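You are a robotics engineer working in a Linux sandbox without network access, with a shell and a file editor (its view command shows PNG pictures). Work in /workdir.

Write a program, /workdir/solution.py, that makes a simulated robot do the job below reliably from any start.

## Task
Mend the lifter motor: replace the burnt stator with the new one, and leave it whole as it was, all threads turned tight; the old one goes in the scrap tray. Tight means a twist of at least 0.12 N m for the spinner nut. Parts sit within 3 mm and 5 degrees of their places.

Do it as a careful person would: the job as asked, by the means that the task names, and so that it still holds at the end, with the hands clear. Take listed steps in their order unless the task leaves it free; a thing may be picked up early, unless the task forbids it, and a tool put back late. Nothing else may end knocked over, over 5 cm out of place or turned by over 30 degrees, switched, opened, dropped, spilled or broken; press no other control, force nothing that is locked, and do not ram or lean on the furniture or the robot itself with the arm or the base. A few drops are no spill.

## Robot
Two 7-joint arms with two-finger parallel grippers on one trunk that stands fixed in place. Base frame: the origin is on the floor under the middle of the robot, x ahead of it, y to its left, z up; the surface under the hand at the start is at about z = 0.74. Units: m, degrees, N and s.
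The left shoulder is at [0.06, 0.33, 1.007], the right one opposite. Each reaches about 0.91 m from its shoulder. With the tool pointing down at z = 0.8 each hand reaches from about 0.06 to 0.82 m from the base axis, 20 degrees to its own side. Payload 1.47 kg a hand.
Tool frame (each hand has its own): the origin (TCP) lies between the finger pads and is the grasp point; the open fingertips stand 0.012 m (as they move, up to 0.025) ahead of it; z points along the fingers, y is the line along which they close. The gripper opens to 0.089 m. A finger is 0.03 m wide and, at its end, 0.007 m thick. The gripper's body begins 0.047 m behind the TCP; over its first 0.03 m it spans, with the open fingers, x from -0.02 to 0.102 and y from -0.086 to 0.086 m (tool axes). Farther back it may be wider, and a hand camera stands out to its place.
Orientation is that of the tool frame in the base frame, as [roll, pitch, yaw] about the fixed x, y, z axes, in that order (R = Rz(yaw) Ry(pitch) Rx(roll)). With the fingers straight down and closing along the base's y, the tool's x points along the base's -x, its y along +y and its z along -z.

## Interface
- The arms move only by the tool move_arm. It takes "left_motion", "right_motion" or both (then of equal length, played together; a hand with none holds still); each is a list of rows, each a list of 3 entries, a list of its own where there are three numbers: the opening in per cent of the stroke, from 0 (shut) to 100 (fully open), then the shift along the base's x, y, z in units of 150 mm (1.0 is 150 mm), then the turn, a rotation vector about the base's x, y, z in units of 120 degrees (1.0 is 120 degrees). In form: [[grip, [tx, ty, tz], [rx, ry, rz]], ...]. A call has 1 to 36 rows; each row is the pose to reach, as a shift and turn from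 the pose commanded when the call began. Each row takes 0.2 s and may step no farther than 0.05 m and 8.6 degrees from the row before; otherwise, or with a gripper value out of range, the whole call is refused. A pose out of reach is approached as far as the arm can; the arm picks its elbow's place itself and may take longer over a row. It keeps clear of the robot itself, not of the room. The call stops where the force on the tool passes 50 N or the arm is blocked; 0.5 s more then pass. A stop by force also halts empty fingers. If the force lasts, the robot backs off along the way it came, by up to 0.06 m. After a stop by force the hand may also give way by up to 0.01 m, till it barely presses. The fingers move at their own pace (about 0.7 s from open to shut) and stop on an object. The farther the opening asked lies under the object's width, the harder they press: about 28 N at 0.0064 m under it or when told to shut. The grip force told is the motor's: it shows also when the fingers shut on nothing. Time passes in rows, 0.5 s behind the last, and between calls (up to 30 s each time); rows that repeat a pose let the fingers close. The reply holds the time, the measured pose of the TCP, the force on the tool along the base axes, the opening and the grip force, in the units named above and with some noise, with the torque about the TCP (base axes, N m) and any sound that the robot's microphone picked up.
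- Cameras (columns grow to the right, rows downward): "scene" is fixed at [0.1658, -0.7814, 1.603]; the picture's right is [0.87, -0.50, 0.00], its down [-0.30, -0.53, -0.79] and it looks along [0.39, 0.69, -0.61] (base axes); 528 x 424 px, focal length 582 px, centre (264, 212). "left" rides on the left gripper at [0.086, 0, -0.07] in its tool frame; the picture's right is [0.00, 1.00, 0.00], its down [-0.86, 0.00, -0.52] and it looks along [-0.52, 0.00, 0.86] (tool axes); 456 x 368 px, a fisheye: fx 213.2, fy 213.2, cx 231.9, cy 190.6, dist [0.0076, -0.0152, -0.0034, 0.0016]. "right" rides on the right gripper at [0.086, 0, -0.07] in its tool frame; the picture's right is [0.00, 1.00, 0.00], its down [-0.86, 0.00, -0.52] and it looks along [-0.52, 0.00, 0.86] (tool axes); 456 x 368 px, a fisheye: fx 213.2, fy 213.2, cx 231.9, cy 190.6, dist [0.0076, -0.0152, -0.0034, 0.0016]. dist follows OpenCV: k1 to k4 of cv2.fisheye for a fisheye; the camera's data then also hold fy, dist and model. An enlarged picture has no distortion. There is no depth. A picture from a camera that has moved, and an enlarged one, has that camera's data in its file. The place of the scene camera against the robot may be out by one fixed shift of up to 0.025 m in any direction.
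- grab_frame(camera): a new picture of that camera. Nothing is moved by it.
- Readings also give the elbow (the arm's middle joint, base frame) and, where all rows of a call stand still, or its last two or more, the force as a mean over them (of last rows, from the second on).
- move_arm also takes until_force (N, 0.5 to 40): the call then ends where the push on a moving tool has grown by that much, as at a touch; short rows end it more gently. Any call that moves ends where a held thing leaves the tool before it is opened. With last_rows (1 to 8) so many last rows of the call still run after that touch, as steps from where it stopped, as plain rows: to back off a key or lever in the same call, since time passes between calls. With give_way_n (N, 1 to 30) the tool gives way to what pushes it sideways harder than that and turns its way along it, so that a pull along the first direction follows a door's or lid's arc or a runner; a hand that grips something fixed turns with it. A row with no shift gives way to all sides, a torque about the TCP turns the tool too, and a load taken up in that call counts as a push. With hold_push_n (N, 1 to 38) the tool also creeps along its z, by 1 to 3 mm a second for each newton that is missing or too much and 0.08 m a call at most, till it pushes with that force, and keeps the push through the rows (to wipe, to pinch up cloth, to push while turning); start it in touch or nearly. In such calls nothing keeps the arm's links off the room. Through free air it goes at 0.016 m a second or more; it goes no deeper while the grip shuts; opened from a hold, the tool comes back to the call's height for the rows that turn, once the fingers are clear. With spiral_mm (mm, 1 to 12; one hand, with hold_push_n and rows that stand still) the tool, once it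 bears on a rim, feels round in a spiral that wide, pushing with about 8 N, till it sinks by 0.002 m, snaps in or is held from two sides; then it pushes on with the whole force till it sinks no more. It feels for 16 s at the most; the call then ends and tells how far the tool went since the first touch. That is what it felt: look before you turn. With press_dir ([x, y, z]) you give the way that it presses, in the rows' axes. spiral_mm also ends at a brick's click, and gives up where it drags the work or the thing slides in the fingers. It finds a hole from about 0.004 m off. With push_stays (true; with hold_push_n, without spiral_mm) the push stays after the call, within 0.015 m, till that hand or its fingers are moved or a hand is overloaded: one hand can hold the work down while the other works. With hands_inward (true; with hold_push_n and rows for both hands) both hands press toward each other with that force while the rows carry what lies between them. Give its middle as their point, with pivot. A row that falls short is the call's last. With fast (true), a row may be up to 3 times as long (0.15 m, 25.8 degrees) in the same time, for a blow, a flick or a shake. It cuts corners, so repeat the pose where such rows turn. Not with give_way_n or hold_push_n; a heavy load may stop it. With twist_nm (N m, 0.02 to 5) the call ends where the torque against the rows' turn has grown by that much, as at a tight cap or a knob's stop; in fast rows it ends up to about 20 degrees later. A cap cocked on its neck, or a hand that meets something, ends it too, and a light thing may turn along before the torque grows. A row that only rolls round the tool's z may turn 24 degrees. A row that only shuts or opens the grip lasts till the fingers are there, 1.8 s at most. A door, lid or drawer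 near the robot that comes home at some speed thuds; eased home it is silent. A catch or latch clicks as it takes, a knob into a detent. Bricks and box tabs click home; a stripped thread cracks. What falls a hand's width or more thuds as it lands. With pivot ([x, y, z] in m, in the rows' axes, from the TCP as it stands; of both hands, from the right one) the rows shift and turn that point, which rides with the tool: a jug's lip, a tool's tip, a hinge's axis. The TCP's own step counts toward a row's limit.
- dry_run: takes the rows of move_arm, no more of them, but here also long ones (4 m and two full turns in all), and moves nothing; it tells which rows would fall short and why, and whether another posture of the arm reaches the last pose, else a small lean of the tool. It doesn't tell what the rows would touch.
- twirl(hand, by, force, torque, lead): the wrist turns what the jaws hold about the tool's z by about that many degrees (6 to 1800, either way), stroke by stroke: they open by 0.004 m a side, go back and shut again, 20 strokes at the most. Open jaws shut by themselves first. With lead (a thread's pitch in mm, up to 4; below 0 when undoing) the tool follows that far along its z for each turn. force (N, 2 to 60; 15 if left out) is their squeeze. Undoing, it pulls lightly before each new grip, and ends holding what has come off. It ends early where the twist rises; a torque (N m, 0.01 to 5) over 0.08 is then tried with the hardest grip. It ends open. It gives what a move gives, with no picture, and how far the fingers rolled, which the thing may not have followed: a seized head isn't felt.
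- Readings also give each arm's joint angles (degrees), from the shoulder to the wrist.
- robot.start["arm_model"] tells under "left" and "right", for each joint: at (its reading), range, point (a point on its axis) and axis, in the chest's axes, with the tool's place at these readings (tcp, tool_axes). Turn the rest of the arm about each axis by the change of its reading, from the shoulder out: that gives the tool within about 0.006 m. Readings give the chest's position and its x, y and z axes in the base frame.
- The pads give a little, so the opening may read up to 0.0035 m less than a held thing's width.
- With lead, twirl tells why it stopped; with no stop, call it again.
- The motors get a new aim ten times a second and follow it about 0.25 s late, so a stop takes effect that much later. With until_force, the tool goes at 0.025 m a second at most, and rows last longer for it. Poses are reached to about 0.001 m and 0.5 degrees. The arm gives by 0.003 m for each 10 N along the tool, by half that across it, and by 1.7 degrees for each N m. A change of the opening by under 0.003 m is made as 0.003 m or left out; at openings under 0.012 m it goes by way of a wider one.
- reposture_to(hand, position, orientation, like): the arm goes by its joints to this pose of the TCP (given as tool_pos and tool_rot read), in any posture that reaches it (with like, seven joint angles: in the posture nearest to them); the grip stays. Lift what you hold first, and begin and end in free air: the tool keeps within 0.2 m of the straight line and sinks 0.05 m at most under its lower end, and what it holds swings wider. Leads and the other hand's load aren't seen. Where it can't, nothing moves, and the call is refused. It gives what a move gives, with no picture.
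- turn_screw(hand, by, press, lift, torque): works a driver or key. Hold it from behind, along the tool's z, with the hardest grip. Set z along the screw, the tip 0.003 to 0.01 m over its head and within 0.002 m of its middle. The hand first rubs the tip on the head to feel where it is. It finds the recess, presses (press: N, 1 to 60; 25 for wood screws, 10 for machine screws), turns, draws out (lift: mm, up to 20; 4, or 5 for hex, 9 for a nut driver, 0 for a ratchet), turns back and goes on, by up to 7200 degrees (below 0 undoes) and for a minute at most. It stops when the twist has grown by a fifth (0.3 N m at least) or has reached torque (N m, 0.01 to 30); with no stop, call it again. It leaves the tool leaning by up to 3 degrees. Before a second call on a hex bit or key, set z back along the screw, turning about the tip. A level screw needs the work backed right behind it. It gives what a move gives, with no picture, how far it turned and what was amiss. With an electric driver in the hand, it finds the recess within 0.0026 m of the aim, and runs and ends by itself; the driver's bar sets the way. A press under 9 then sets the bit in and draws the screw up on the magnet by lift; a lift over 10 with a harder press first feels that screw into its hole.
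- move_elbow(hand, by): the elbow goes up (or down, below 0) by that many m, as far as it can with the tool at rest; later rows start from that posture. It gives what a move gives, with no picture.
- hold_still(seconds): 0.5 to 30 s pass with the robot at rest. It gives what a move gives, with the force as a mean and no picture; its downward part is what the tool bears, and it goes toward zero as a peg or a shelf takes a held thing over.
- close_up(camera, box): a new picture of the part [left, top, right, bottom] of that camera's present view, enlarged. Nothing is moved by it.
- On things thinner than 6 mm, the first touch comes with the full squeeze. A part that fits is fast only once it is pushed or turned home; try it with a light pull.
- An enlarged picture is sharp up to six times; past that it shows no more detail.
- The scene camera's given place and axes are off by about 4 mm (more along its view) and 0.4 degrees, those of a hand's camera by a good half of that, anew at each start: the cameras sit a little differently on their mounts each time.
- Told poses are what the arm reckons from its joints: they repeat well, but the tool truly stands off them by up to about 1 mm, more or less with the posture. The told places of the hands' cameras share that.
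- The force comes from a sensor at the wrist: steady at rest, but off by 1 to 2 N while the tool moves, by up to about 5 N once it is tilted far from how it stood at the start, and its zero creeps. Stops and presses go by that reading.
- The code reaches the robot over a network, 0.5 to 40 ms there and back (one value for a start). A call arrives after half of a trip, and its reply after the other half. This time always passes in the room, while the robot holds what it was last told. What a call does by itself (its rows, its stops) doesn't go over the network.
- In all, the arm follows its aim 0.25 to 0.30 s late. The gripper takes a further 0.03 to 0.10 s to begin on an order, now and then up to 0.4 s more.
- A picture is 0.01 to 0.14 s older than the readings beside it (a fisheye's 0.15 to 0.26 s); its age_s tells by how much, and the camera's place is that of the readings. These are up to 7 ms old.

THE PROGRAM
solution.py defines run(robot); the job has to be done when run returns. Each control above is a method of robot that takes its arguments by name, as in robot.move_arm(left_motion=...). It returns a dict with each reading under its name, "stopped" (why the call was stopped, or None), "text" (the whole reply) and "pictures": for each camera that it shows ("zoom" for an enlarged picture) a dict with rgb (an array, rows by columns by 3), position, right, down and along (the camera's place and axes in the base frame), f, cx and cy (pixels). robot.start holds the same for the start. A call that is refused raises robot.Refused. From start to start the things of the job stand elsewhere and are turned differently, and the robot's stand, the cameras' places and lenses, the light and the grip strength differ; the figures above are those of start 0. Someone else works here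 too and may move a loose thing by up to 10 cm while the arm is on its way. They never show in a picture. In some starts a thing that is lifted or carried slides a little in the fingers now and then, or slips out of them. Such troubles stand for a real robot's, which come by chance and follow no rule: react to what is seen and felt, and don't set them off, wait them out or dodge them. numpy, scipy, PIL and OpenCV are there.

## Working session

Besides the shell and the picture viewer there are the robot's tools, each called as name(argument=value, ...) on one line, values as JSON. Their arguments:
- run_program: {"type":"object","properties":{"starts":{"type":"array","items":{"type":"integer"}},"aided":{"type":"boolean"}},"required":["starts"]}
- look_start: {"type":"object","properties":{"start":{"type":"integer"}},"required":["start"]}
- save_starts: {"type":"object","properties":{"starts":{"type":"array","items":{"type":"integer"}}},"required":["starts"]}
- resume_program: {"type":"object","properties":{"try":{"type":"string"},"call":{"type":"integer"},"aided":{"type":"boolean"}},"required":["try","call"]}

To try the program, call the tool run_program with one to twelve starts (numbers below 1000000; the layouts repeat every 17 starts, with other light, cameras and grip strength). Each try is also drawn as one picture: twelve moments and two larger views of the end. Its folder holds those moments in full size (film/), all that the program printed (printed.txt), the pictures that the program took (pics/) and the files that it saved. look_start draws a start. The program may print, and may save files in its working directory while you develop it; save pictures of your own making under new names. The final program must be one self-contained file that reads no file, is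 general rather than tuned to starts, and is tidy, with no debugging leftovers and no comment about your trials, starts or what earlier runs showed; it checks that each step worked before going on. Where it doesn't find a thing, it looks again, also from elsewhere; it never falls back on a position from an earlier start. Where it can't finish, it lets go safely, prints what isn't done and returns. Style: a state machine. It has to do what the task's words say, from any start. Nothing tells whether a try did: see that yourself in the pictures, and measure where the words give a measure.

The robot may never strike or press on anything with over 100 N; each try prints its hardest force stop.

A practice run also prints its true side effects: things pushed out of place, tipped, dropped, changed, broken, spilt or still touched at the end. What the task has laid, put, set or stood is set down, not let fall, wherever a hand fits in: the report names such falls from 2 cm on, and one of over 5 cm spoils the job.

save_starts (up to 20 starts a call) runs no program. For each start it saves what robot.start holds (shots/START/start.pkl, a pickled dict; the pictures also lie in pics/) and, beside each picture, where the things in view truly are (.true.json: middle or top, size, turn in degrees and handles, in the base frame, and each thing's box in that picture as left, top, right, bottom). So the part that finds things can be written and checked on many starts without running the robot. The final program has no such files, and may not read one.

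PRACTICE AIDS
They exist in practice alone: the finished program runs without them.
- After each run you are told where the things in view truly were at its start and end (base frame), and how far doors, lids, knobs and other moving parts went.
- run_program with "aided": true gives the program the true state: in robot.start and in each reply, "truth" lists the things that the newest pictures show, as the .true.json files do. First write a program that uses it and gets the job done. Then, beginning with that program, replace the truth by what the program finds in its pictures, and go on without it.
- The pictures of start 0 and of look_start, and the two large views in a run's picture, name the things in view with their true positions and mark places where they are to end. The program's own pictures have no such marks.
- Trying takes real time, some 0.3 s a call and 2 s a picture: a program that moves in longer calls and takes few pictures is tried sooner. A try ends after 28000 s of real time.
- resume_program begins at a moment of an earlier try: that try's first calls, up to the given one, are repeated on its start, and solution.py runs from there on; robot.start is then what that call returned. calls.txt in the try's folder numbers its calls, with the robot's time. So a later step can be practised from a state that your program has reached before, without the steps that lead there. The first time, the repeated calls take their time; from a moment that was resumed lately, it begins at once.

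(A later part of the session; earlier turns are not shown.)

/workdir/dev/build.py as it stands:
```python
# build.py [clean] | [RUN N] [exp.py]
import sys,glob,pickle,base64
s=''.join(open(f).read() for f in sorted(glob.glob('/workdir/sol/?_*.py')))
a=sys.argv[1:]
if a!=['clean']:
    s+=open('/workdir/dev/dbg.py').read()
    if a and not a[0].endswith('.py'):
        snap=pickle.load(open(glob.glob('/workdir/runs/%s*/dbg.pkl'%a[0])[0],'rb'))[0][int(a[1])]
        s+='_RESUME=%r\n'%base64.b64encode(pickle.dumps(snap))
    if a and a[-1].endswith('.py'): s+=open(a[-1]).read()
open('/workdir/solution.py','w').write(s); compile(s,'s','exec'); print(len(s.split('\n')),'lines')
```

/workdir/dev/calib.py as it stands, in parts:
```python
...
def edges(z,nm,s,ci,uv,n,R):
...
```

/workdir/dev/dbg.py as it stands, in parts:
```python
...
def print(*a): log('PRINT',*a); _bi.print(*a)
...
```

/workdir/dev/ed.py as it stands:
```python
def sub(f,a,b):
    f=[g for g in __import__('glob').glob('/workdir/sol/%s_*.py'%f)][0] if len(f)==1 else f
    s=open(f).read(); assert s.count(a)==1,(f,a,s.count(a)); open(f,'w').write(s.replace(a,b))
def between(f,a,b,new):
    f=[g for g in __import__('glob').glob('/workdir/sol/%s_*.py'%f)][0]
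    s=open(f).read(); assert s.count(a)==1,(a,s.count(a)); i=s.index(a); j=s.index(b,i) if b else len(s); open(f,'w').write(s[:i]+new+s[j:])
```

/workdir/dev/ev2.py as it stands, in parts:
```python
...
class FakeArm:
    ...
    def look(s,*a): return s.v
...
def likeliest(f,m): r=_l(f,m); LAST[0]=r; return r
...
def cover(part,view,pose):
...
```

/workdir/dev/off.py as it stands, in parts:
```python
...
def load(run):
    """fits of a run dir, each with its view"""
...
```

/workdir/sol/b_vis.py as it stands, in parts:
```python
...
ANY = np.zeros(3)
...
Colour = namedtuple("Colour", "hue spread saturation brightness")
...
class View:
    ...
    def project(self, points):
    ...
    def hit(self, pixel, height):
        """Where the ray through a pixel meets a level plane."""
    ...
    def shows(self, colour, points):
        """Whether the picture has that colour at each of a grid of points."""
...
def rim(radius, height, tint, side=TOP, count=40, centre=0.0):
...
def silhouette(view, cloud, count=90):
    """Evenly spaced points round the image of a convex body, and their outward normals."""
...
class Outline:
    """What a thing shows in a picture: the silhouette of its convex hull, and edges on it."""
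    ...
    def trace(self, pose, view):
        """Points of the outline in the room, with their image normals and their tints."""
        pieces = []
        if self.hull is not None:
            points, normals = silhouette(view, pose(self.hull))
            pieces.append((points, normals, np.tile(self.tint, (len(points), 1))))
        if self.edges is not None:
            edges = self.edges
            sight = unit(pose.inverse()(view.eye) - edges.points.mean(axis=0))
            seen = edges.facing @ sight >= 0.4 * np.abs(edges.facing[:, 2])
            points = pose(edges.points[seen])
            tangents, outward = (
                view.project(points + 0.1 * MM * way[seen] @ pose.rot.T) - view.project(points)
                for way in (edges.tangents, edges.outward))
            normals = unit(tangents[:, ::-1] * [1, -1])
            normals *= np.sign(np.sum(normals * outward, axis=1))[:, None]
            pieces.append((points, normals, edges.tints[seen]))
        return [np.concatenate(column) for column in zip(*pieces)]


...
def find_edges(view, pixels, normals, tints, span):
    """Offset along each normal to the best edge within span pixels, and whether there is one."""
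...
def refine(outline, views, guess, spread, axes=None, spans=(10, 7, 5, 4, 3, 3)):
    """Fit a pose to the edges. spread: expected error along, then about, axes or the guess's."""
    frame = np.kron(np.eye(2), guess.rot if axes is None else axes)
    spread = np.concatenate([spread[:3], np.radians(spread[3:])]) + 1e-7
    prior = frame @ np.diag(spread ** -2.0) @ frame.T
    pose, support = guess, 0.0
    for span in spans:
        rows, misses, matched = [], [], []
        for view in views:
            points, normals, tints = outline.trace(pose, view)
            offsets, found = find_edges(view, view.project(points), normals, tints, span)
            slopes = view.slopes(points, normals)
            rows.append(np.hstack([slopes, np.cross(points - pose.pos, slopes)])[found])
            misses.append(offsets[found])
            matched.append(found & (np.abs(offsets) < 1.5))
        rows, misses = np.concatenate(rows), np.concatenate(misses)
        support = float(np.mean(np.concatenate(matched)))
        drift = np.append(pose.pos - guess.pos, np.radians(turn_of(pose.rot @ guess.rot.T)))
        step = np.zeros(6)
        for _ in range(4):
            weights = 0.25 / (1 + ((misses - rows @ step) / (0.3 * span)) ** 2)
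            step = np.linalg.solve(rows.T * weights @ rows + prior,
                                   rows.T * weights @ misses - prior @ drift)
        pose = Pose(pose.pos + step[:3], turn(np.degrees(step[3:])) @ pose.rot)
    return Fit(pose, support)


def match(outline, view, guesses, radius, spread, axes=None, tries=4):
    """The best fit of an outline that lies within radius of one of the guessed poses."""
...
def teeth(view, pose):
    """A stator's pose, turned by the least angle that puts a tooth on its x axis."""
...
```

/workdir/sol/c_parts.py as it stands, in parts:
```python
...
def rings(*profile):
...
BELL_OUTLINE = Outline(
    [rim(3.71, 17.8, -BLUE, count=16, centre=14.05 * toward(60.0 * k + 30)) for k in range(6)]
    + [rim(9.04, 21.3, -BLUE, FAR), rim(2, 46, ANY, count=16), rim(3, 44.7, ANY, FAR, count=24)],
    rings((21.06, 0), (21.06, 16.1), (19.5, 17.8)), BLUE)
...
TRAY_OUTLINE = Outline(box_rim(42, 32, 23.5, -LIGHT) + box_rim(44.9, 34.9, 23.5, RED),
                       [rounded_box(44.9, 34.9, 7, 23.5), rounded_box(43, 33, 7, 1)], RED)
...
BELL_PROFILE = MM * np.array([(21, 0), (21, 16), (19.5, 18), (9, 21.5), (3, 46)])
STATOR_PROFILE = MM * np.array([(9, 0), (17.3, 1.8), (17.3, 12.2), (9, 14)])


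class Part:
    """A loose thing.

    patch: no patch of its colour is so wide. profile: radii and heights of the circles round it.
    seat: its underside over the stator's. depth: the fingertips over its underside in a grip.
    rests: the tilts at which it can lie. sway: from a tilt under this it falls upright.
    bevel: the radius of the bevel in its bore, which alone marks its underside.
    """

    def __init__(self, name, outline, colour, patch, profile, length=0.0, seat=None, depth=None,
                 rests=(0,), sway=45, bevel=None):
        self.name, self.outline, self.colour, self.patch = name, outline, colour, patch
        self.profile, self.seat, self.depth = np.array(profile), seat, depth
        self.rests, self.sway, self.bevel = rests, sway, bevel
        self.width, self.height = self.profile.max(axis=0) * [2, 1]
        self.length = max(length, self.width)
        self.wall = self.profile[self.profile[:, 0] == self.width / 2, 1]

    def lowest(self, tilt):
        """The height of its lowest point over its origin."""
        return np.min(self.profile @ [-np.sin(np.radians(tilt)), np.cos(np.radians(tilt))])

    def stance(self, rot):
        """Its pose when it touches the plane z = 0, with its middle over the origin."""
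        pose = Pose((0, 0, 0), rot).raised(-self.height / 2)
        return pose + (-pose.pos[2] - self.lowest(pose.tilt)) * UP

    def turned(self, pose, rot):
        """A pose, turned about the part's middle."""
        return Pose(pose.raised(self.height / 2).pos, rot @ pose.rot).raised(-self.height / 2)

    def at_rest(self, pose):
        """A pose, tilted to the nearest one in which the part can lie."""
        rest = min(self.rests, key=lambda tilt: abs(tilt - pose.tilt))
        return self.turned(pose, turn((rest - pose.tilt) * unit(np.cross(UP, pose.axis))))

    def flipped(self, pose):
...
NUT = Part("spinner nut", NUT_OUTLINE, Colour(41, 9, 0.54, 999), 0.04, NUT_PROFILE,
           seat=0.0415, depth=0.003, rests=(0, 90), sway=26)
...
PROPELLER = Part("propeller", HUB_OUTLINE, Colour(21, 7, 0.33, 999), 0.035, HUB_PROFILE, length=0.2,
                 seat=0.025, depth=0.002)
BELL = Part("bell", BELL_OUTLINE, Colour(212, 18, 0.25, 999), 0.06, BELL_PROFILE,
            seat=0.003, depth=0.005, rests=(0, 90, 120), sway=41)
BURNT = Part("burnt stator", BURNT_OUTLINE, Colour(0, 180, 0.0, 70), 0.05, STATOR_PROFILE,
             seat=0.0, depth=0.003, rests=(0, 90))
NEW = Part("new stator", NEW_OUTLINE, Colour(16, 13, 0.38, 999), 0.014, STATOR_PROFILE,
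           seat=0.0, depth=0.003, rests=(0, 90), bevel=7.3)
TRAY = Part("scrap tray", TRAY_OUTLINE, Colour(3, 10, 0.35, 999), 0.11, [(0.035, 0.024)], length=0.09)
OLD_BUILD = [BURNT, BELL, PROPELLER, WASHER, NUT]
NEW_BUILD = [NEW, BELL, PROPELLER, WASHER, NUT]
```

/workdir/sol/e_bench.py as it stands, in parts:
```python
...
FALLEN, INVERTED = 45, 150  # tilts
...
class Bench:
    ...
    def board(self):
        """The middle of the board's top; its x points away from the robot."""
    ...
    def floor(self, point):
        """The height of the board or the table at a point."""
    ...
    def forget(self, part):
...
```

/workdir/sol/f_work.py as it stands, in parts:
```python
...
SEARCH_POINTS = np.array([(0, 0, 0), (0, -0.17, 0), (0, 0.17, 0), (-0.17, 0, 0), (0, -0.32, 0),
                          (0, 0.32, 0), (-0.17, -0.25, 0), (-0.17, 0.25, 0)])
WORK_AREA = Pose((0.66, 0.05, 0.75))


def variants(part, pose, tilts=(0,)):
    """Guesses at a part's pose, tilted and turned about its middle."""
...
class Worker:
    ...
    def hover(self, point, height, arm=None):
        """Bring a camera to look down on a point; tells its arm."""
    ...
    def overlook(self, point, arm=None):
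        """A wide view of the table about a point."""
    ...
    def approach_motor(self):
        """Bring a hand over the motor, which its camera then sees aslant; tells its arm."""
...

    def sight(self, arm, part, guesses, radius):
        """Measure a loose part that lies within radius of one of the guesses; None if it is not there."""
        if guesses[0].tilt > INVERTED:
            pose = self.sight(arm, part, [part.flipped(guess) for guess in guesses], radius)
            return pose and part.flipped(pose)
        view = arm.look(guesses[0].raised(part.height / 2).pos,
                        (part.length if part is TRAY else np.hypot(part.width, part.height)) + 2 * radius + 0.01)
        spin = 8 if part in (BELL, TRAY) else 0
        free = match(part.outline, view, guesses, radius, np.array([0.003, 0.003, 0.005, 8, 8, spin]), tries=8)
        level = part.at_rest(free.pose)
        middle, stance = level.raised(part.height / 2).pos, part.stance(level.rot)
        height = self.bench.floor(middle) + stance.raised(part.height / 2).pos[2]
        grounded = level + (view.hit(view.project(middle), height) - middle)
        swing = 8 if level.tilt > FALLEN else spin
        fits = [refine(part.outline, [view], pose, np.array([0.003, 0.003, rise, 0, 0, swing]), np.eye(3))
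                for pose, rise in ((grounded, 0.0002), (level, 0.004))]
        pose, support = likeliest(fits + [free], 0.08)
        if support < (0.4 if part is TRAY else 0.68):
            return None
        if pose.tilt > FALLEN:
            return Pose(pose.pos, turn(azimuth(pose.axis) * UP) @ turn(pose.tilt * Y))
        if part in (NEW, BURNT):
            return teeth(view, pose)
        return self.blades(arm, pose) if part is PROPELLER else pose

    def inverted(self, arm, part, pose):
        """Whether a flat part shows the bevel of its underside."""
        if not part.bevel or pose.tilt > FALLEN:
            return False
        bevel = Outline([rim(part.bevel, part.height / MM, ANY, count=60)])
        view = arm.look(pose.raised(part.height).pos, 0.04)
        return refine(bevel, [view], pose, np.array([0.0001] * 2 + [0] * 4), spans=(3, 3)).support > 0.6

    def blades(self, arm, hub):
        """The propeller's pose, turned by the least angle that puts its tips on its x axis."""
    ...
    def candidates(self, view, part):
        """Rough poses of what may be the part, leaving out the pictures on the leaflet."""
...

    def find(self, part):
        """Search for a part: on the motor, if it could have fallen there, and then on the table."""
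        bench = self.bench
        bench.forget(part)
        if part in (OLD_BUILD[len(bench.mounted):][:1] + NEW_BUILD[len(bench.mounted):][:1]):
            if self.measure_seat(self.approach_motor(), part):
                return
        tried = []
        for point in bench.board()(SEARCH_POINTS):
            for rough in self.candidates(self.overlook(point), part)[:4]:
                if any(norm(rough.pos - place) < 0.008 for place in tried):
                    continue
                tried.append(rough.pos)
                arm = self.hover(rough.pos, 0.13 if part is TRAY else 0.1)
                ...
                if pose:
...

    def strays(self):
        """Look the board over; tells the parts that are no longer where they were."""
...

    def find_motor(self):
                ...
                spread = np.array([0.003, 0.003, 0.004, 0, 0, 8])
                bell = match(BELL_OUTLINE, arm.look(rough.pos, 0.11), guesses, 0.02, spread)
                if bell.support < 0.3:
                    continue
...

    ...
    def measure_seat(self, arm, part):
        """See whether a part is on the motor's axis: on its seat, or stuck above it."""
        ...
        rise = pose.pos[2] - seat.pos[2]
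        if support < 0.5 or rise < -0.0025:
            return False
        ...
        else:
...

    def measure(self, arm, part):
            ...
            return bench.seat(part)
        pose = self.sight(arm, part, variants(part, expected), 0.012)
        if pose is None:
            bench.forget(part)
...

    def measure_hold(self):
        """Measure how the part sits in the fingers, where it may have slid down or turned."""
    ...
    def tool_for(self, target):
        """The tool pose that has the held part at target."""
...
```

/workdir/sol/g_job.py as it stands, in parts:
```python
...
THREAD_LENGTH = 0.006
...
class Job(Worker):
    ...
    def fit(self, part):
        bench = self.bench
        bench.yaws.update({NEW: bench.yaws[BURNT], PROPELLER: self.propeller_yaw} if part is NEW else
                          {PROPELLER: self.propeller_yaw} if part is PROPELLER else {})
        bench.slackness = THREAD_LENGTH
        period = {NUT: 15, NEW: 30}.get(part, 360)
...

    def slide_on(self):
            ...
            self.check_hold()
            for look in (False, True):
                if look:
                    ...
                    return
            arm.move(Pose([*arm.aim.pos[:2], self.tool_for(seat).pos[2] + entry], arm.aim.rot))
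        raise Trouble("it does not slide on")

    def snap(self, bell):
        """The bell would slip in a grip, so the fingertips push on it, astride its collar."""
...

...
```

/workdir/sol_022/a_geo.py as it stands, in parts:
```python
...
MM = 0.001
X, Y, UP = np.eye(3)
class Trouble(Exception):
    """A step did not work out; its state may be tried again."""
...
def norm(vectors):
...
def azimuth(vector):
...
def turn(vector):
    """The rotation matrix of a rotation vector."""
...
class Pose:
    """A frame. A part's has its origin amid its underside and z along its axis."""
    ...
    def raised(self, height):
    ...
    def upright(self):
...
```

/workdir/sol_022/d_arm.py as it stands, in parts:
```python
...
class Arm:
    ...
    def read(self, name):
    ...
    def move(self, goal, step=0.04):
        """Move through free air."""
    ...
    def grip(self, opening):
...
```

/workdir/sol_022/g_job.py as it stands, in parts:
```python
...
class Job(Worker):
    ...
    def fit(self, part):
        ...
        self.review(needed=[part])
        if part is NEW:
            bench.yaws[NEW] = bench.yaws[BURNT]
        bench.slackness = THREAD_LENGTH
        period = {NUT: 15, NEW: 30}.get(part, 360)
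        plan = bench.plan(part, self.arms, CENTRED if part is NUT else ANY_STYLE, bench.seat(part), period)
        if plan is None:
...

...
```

View /workdir/m.png

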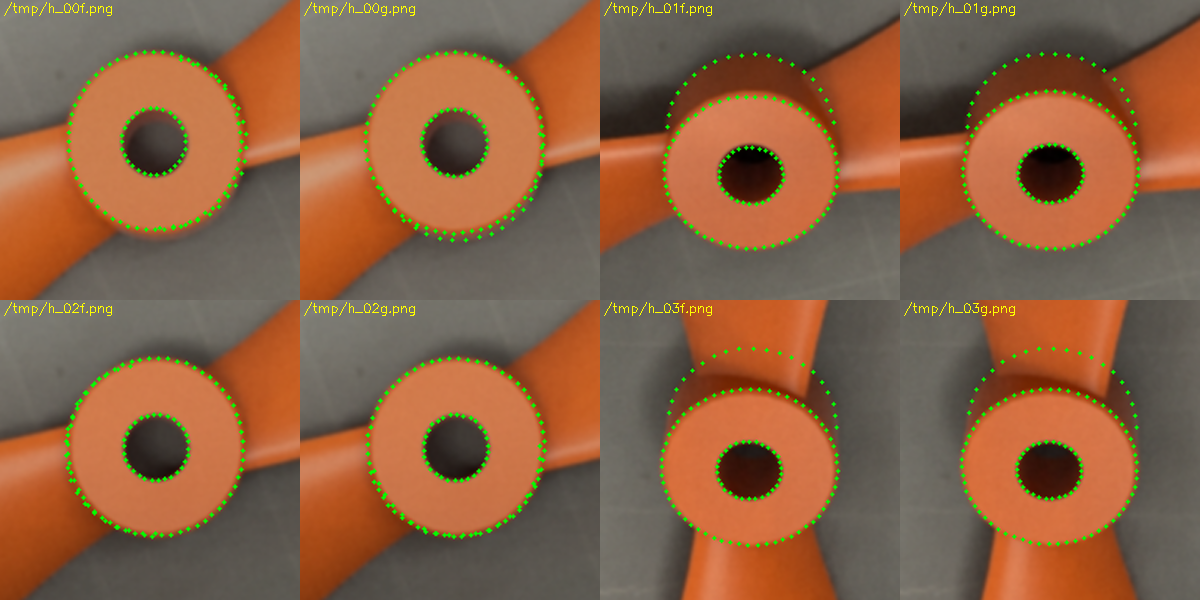

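```bash
cd /workdir && sed -i 's/Pool(8)/Pool(2)/' dev/ev.py && OMP_NUM_THREADS=1 python dev/ev.py '02[34]*' > /tmp/before.txt; python - <<'E'
exec(open('dev/ed.py').read())
sub('b',"seen = edges.facing @ sight >= 0.4 * np.abs(edges.facing[:, 2])","seen = edges.facing @ sight >= 0.1 * norm(edges.facing) + 0.3 * np.abs(edges.facing[:, 2])")
sub('b',"support = float(np.mean(np.concatenate(matched)))","support = sum(map(np.sum, matched)) / max(sum(map(len, matched)), 60)")
sub('c',"0.11, [(0.035, 0.024)], length=0.09)","0.11, TRAY_PROFILE, length=0.09)")
sub('c',"STATOR_PROFILE = MM * np.array([(9, 0), (17.3, 1.8), (17.3, 12.2), (9, 14)])\n","STATOR_PROFILE = MM * np.array([(9, 0), (17.3, 1.8), (17.3, 12.2), (9, 14)])\nTRAY_PROFILE = MM * np.array([(35, 0), (35, 24)])\n")
E
OMP_NUM_THREADS=1 python dev/ev.py '02[34]*' > /tmp/after.txt; cat /tmp/before.txt /tmp/after.txt | cut -c1-150; X="NUT.outline.tint=np.array([0,1.,-1])" OMP_NUM_THREADS=1 python dev/ev.py '02[234]*' '' nut;  OMP_NUM_THREADS=1 python dev/ev.py '02[234]*' '' nut
```

```text
('false', 'new stator') 4 sup [0.12 0.45 0.54] med|e| [0. 0. 0.] p90 0.0 was 0.0
('false', 'propeller') 1 sup [0.11 0.11 0.11] med|e| [0. 0. 0.] p90 0.0 was 0.0
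('find_motor', 'bell') 6 sup [0.21 0.47 0.5 ] med|e| [1.1 0.5 1. ] p90 22.4 was 2.2
('measure_hold', 'bell') 12 sup [0.59 0.73 0.93] med|e| [0.4 0.3 0.2] p90 1.6 was 2.7
('measure_hold', 'burnt stator') 6 sup [0.74 0.79 0.87] med|e| [0.3 0.9 0.4] p90 1.4 was 1.4
('measure_hold', 'new stator') 6 sup [0.7  0.75 0.78] med|e| [0.6 0.7 0.6] p90 1.4 was 1.4
('measure_hold', 'propeller') 14 sup [0.5  0.74 0.82] med|e| [0.4 0.7 0.4] p90 1.5 was 1.2
('measure_hold', 'spinner nut') 13 sup [0.64 0.71 0.78] med|e| [0.5 0.6 0.5] p90 1.9 was 1.5
('measure_hold', 'washer') 14 sup [0.63 0.72 0.77] med|e| [0.4 0.4 0.3] p90 1.2 was 1.6
('measure_motor', 'bell') 94 sup [0.39 0.51 1.  ] med|e| [0.4 0.5 0.3] p90 1.6 was 1.6
('measure_motor', 'burnt stator') 6 sup [0.71 0.75 0.81] med|e| [0.2 0.5 0.7] p90 1.4 was 1.4
('measure_motor', 'new stator') 6 sup [0.86 0.9  0.91] med|e| [0.4 0.4 0.2] p90 1.3 was 1.3
('sight', 'bell') 12 sup [0.83 0.86 0.89] med|e| [0.6 0.3 0.2] p90 1.5 was 1.3
('sight', 'new stator') 21 sup [0.82 0.88 0.93] med|e| [0.3 0.7 0.7] p90 2.6 was 2.6
('sight', 'propeller') 17 sup [0.85 0.9  0.95] med|e| [0.4 0.2 0.5] p90 2.2 was 2.9
('sight', 'scrap tray') 12 sup [0.52 0.68 0.89] med|e| [0.3 0.7 0.3] p90 1.8 was 1.8
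('sight', 'spinner nut') 24 sup [0.55 0.9  1.  ] med|e| [0.7 0.6 0.9] p90 2.2 was 4.2
('sight', 'washer') 12 sup [0.81 0.94 0.98] med|e| [0.5 0.2 0.3] p90 1.5 was 1.5
023_start12 390 sight spinner nut 0.43/0.43/0.55* err [-1.4 -2.3 10.2] tilt 102/90
/024_start0 9 find_motor bell  err [-23.5   0.3  -1.3] tilt 0/0
/024_start1 9 find_motor bell  err [-21.1  -1.7  -1.2] tilt 1/0
/024_start4 158 sight new stator 0.31/0.32/0.87* err [-1.4  2.6 -2.1] tilt 38/36
/024_start6 163 sight propeller 0.71/0.82/0.91* err [ 1.  -1.2 -3.9] tilt 7/0
('false', 'new stator') 4 sup [0.13 0.42 0.56] med|e| [0. 0. 0.] p90 0.0 was 0.0
('false', 'propeller') 1 sup [0.08 0.08 0.08] med|e| [0. 0. 0.] p90 0.0 was 0.0
('find_motor', 'bell') 6 sup [0.2  0.38 0.52] med|e| [11.1  0.3  1.2] p90 23.6 was 2.2
('measure_hold', 'bell') 12 sup [0.58 0.74 0.88] med|e| [0.4 0.4 0.2] p90 1.4 was 2.7
('measure_hold', 'burnt stator') 6 sup [0.74 0.79 0.87] med|e| [0.3 0.9 0.4] p90 1.4 was 1.4
('measure_hold', 'new stator') 6 sup [0.7  0.76 0.78] med|e| [0.6 0.7 0.6] p90 1.4 was 1.4
('measure_hold', 'propeller') 14 sup [0.49 0.75 0.83] med|e| [0.4 0.7 0.4] p90 1.5 was 1.2
('measure_hold', 'spinner nut') 13 sup [0.61 0.72 0.79] med|e| [0.5 0.6 0.5] p90 2.0 was 1.5
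('measure_hold', 'washer') 14 sup [0.62 0.73 0.78] med|e| [0.4 0.4 0.3] p90 1.2 was 1.6
('measure_motor', 'bell') 94 sup [0.39 0.51 1.  ] med|e| [0.4 0.4 0.3] p90 1.6 was 1.6
('measure_motor', 'burnt stator') 6 sup [0.71 0.75 0.81] med|e| [0.2 0.5 0.7] p90 1.4 was 1.4
('measure_motor', 'new stator') 6 sup [0.86 0.9  0.92] med|e| [0.4 0.4 0.2] p90 1.3 was 1.3
('sight', 'bell') 12 sup [0.83 0.86 0.9 ] med|e| [0.6 0.3 0.2] p90 1.5 was 1.3
('sight', 'new stator') 21 sup [0.82 0.88 0.94] med|e| [0.3 0.7 0.7] p90 2.6 was 2.6
('sight', 'propeller') 17 sup [0.81 0.9  0.99] med|e| [0.4 0.3 0.6] p90 2.4 was 2.9
('sight', 'scrap tray') 12 sup [0.52 0.7  0.89] med|e| [0.2 0.7 0.2] p90 1.8 was 1.8
('sight', 'spinner nut') 24 sup [0.58 0.9  1.  ] med|e| [0.7 0.5 0.8] p90 2.1 was 4.2
('sight', 'washer') 12 sup [0.8  0.94 0.97] med|e| [0.5 0.2 0.3] p90 1.5 was 1.5
023_start12 390 sight spinner nut 0.48/0.47/0.58* err [0.8 0.9 6.4] tilt 10/90
/024_start0 9 find_motor bell  err [-23.5   0.2  -1.3] tilt 0/0
/024_start1 9 find_motor bell  err [-20.5  -2.2  -1.5] tilt 1/0
/024_start4 9 find_motor bell  err [-23.7   0.3  -1.8] tilt 0/0
/024_start4 158 sight new stator 0.33/0.34/0.85* err [-1.4  2.7 -2.2] tilt 38/36
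/024_start6 163 sight propeller 0.80/0.89/0.99* err [ 1.3 -0.7 -4.6] tilt 6/0
/024_start6 226 sight propeller 0.88/0.98*/0.99 err [ 0.2 -0.4 -3.8] tilt 0/0
('measure_hold', 'spinner nut') 53 sup [0.37 0.44 0.54] med|e| [0.5 0.6 0.5] p90 2.0 was 1.5
('sight', 'spinner nut') 58 sup [0.76 0.91 1.  ] med|e| [0.7 0.4 0.6] p90 2.3 was 4.3
('measure_hold', 'spinner nut') 53 sup [0.61 0.71 0.79] med|e| [0.5 0.5 0.5] p90 1.9 was 1.5
('sight', 'spinner nut') 58 sup [0.58 0.91 1.  ] med|e| [0.6 0.5 0.7] p90 2.8 was 4.3
022_start12 317 sight spinner nut 0.83/0.86/0.94* err [1.8 0.8 3.4] tilt 89/90
022_start12 328 sight spinner nut 0.83/0.91*/0.97 err [1.8 0.9 3.1] tilt 90/90
022_start12 334 sight spinner nut 0.82/0.88*/0.96 err [2.2 1.1 2.7] tilt 90/90
022_start12 340 sight spinner nut 0.83/0.87*/0.94 err [2.1 0.9 3. ] tilt 90/90
022_start12 346 sight spinner nut 0.83/0.85*/0.92 err [2.3 0.8 2.7] tilt 90/90
023_start12 390 sight spinner nut 0.48/0.47/0.58* err [0.8 0.9 6.4] tilt 10/90
```

```bash
cd /workdir && grep -h "FIT find_motor bell" runs/02[24]*/log.txt | cut -c1-120 | awk '{print $5,$13,$14,$15,$16,$17}' | tr '\n' ';'; cat > /tmp/h.py <<'E'
exec(open('/workdir/dev/off.py').read())
k=0
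NUT.outline.tint=np.array([0,1.,-1])
for d in ('024_start6','024_start0','024_start1'):
  for f in load('/workdir/runs/'+d):
    if f['name']=='spinner nut' and f['by']=='measure_hold':
        v=f['view']; p=f['P']; pts,n,t=NUT.outline.trace(p,v); px=v.project(pts); off,fo=find_edges(v,px,n,t,3)
        im=np.clip(v.rgb[:,:,::-1],0,255).astype(np.uint8).copy()
        for (u,w),ok in zip(px,fo&(abs(off)<1.5)): cv2.circle(im,(int(round(u)),int(round(w))),1,(0,255,0) if ok else (255,0,255),-1)
        cv2.imwrite('/tmp/h_%02d.png'%k,im); k+=1
E
rm -f /tmp/h_*; python /tmp/h.py; python dev/mont.py 3 400 400 /tmp/h_*.png
```

```text
0.48 moved [14.5 0.1 0.7] err;0.50 moved [15.8 3.2 -0.7] err;0.47 -0.4 moved [14.1 0. -0.;0.49 moved [13.6 0.1 1.6] err;0.47 0.1 moved [14.3 -0.1 -0.;0.50 moved [12.9 0.1 0.4] err;
```

View /workdir/m.png

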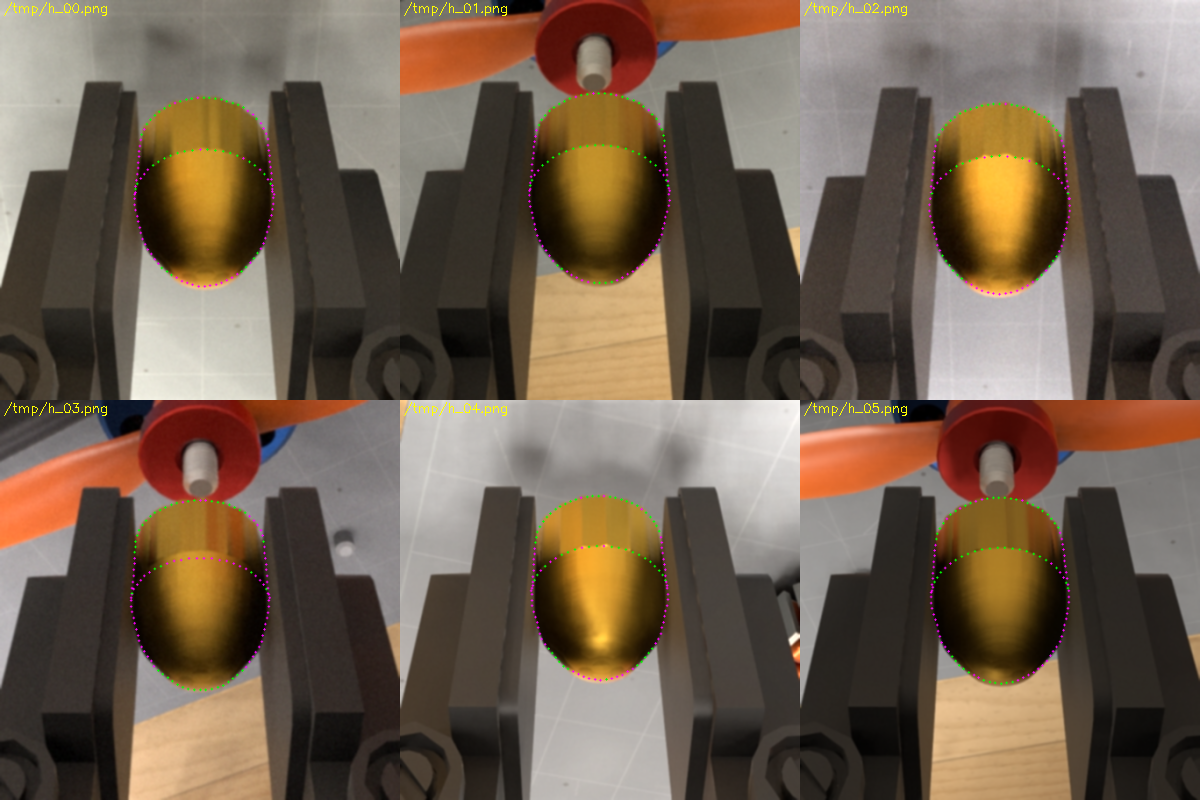

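```bash
cd /workdir && python - <<'E'
exec(open('dev/ed.py').read())
between('c','''    """A loose thing.''','''    def lowest(''','''    """A loose thing.

    patch: no patch of its colour is so wide. cover: the least and the most of it that has its colour.
    clarity: the support that a fit of its outline is sure to have in a clear view.
    profile: radii and heights of the circles round it.
    seat: its underside over the stator's. depth: the fingertips over its underside in a grip.
    rests: the tilts at which it can lie. sway: from a tilt under this it falls upright.
    bevel: the radius of the bevel in its bore, which alone marks its underside.
    """

    def __init__(self, name, outline, colour, patch, profile, length=0.0, seat=None, depth=None,
                 rests=(0,), sway=45, bevel=None, cover=(0.4, 1.0), clarity=0.76):
        self.name, self.outline, self.colour, self.patch = name, outline, colour, patch
        self.profile, self.seat, self.depth = profile, seat, depth
        self.rests, self.sway, self.bevel, self.cover, self.clarity = rests, sway, bevel, cover, clarity
        self.width, self.height = profile.max(axis=0) * [2, 1]
        self.length = max(length, self.width)
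        self.wall = profile[profile[:, 0] == self.width / 2, 1]

    def has_colour(self, view, pose):
        """Whether the picture has the part's colour where that pose would put it."""
        middle = pose.raised(self.height / 2).pos
        border = silhouette(view, pose(np.concatenate(rings(*self.profile))))[0]
        share = view.shows(self.colour, np.linspace(middle + 0 * border, border, 11)[5:10]).mean()
        return self.cover[0] <= share <= self.cover[1]

''')
sub('c',"rests=(0, 90), bevel=7.3)","rests=(0, 90), bevel=7.3, cover=(0.15, 0.85))")
sub('c','''TRAY = Part("scrap tray", TRAY_OUTLINE, Colour(3, 10, 0.35, 999), 0.11, TRAY_PROFILE, length=0.09)''',
'''TRAY = Part("scrap tray", TRAY_OUTLINE, Colour(3, 10, 0.35, 999), 0.11, TRAY_PROFILE, length=0.09,
            clarity=0.5)''')
sub('f','WORK_AREA = Pose((0.66, 0.05, 0.75))\n','WORK_AREA = Pose((0.66, 0.05, 0.75))\nLIKELY, SURE = 0.75, 1.0  # the support of a sighting, over the part\'s clarity\n')
between('f','    def sight(','    def inverted(','''    def sight(self, arm, part, guesses, radius):
        """Measure a loose part that may lie within radius of one of the guesses; tells how sure that is."""
        if guesses[0].tilt > INVERTED:
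            pose, certainty = self.sight(arm, part, [part.flipped(guess) for guess in guesses], radius)
            return part.flipped(pose), certainty
        size = part.length if part is TRAY else np.hypot(part.width, part.height)
        view = arm.look(guesses[0].raised(part.height / 2).pos, size + 2 * radius + 0.01)
        spin = 8 if part in (BELL, TRAY) else 0
        free = match(part.outline, view, guesses, radius, np.array([0.003, 0.003, 0.005, 8, 8, spin]), tries=8)
        level = part.at_rest(free.pose)
        middle, stance = level.raised(part.height / 2).pos, part.stance(level.rot)
        height = self.bench.floor(middle) + stance.raised(part.height / 2).pos[2]
        grounded = level + (view.hit(view.project(middle), height) - middle)
        swing = 8 if level.tilt > FALLEN else spin
        fits = [refine(part.outline, [view], pose, np.array([0.003, 0.003, rise, 0, 0, swing]), np.eye(3))
                for pose, rise in ((grounded, 0.0002), (level, 0.004))]
        pose, support = likeliest(fits + [free], 0.08)
        certainty = part.has_colour(view, pose) * support / part.clarity
        if pose.tilt > FALLEN:
            pose = Pose(pose.pos, turn(azimuth(pose.axis) * UP) @ turn(pose.tilt * Y))
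        elif part in (NEW, BURNT):
            pose = teeth(view, pose)
        elif part is PROPELLER and certainty > LIKELY:
            pose = self.blades(arm, pose)
        return pose, certainty

''')
between('f','    def find(self','    def strays(','''    def sightings(self, part):
        """Fly over the table, and measure each thing that has the part's colour."""
        tried = []
        for point in self.bench.board()(SEARCH_POINTS):
            for rough in self.candidates(self.overlook(point), part)[:4]:
                if all(norm(rough.pos - place) > 0.008 for place in tried):
                    tried.append(rough.pos)
                    arm = self.hover(rough.pos, 0.13 if part is TRAY else 0.1)
                    guesses = variants(part, rough, (0, 18, 36) + part.rests[1:])
                    pose, certainty = self.sight(arm, part, guesses, 0.02)
                    if certainty > LIKELY:
                        yield part.flipped(pose) if self.inverted(arm, part, pose) else pose, certainty

    def find(self, part):
        """Search for a part: on the motor, if it could have fallen there, and then on the table."""
        bench = self.bench
        bench.forget(part)
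        fits_next = part in OLD_BUILD[len(bench.mounted):][:1] + NEW_BUILD[len(bench.mounted):][:1]
        if fits_next and self.measure_seat(self.approach_motor(), part):
            return
        best = 0.0
        for pose, certainty in self.sightings(part):
            if certainty > best:
                bench.loose[part], best = pose, certainty
            if best > SURE:
                return
        if not best:
            raise Trouble(f"the {part.name} is nowhere to be seen")

''')
sub('f','''        pose = self.sight(arm, part, variants(part, expected), 0.012)
        if pose is None:''','''        pose, certainty = self.sight(arm, part, variants(part, expected), 0.012)
        if certainty < LIKELY:''')
sub('f',"guesses, 0.02, spread)\n                if bell.support","guesses, 0.028, spread)\n                if bell.support")
sub('f',"if support < 0.5 or rise < -0.0025:","if support < 0.42 or rise < -0.0025:")
between('g','        bench.yaws.update(','        bench.slackness = THREAD_LENGTH','''        if part is NEW:
            bench.yaws[part] = bench.yaws[BURNT]
        if part is PROPELLER:
            bench.yaws[part] = self.propeller_yaw
''')
between('g','            for look in (False, True):','            arm.move(Pose([*arm.aim.pos[:2]','''            if self.is_down(seat) or self.measure_hold() and self.is_down(seat):
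                return
''')
sub('g','''    def snap(self, bell):''','''    def is_down(self, seat):
        return self.hold.arm.pose.pos[2] - self.tool_for(seat).pos[2] < 0.004

    def snap(self, bell):''')
E
cat > /tmp/h.py <<'E'
exec(open('/workdir/dev/off.py').read())
for d in sorted(glob.glob('/workdir/runs/02[24]*')):
  out=[]
  for f in load(d):
    if f['name']=='burnt stator' and f['by']=='measure_motor':
        v=f['view']; p=f['P']; m=p.raised(.007).pos; b=silhouette(v,p(np.concatenate(rings(*BURNT.profile))))[0]
        out.append(('burnt',round(v.shows(BURNT.colour,np.linspace(m+0*b,b,11)[5:10]).mean(),2)))
    if f['by']=='find_motor' and f['name']=='bell':
        g=Pose(*f['guess']); r=match(BELL_OUTLINE,f['view'],variants(BELL,g),0.028,np.array([0.003,0.003,0.004,0,0,8])); out.append((round(r.support,2),np.round((r.pose.pos-f['P'].pos)*1000,1)))
    if d.endswith('022_start0') and f['name']=='new stator' and f['by']=='sight':
        v=f['view']; p=f['P']; o=f['truth']['new stator']
        out.append((f['n'],o['tilt'],round(refine(Outline([rim(7.3,14,ANY,count=60)]),[v],p,np.array([0.0001]*2+[0]*4),spans=(3,3)).support,2)))
  print(d[-11:],*out)
E
python /tmp/h.py
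```

```text
/022_start0 (27, 0, np.float64(0.02)) ('burnt', np.float64(0.94)) (142, 0, np.float64(0.0)) (145, 0, np.float64(0.0)) (154, 180, np.float64(0.47)) (155, 180, np.float64(0.25)) (159, 180, np.float64(1.0)) (161, 180, np.float64(1.0)) (164, 180, np.float64(0.72))
022_start10 ('burnt', np.float64(0.87))
022_start12 ('burnt', np.float64(0.84))
022_start13 ('burnt', np.float64(0.95))
022_start15 ('burnt', np.float64(0.94))
022_start16 ('burnt', np.float64(0.95))
/022_start3 ('burnt', np.float64(0.83))
/022_start5 ('burnt', np.float64(0.97))
/022_start7 ('burnt', np.float64(0.97))
/022_start8 ('burnt', np.float64(0.88))
/022_start9 ('burnt', np.float64(0.87))
/024_start0 (np.float64(0.48), array([-0. ,  0. ,  0.1])) ('burnt', np.float64(0.93))
/024_start1 (np.float64(0.5), array([-0.1, -0. ,  0.1])) ('burnt', np.float64(0.7))
024_start11 (np.float64(0.48), array([0., 0., 0.])) ('burnt', np.float64(0.79))
024_start12 (np.float64(0.49), array([ 0. , -0. , -0.1])) ('burnt', np.float64(0.83))
/024_start4 (np.float64(0.49), array([ 0. , -0. , -0.1])) ('burnt', np.float64(0.96))
/024_start6 (np.float64(0.5), array([-0. , -0. ,  0.1])) ('burnt', np.float64(0.94))
```

```bash
cd /workdir && sed -i 's/spans=(3, 3)).support > 0.6/spans=(3, 3)).support > 0.2/' sol/f_work.py && ls runs/022_start5 | grep -v fit_ ; grep -c . runs/022_start*/printed.txt | tr '\n' ' '; cat runs/022_start*/printed.txt | sort | uniq -c | sort -rn | head -30
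```

```text
calls.txt
dbg.pkl
film
film.png
log.txt
pics
printed.txt
solution.py
runs/022_start0/printed.txt:8 runs/022_start10/printed.txt:1 runs/022_start12/printed.txt:9 runs/022_start13/printed.txt:1 runs/022_start15/printed.txt:1 runs/022_start16/printed.txt:1 runs/022_start3/printed.txt:3 runs/022_start5/printed.txt:1 runs/022_start7/printed.txt:1 runs/022_start8/printed.txt:5 runs/022_start9/printed.txt:2       9 The motor is mended, and the burnt stator lies in the scrap tray.
      5 Setback while trying to fit the spinner nut: the spinner nut is no longer where it was.
      5 Setback while trying to fit the propeller: no hand has room to take the propeller.
      2 Setback while trying to fit the spinner nut: the left arm stopped in row 6 (left hand): the held thing left the tool; the commanded pose is now the measured one.
      1 Setback while trying to unscrew the spinner nut: the motor came up with the spinner nut.
      1 Setback while trying to fit the washer: the left arm stopped in row 4 (left hand): the held thing left the tool; the commanded pose is now the measured one.
      1 Setback while trying to fit the propeller: the fingers did not get hold of the propeller.
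      1 Setback while trying to fit the new stator: the right arm stopped in row 5 (right hand): the held thing left the tool; the commanded pose is now the measured one.
      1 Setback while trying to fit the new stator: the left arm stopped in row 5 (left hand): the held thing left the tool; the commanded pose is now the measured one.
      1 Setback while trying to fit the new stator: the fingers did not get down beside the new stator.
      1 Setback while trying to fit the new stator: it does not slide on.
      1 Setback while trying to fit the bell: the left arm stopped in row 5 (left hand): the held thing left the tool; the commanded pose is now the measured one.
      1 Setback while trying to fit the bell: the bell sits badly in the fingers.
      1 Setback while trying to fit the bell: the bell is no longer where it was.
      1 Not done: could not fit the spinner nut, nor do what follows.
      1 Not done: could not fit the propeller, nor do what follows.
```

```bash
cd /workdir && python dev/build.py
```

```text
1731 lines
```

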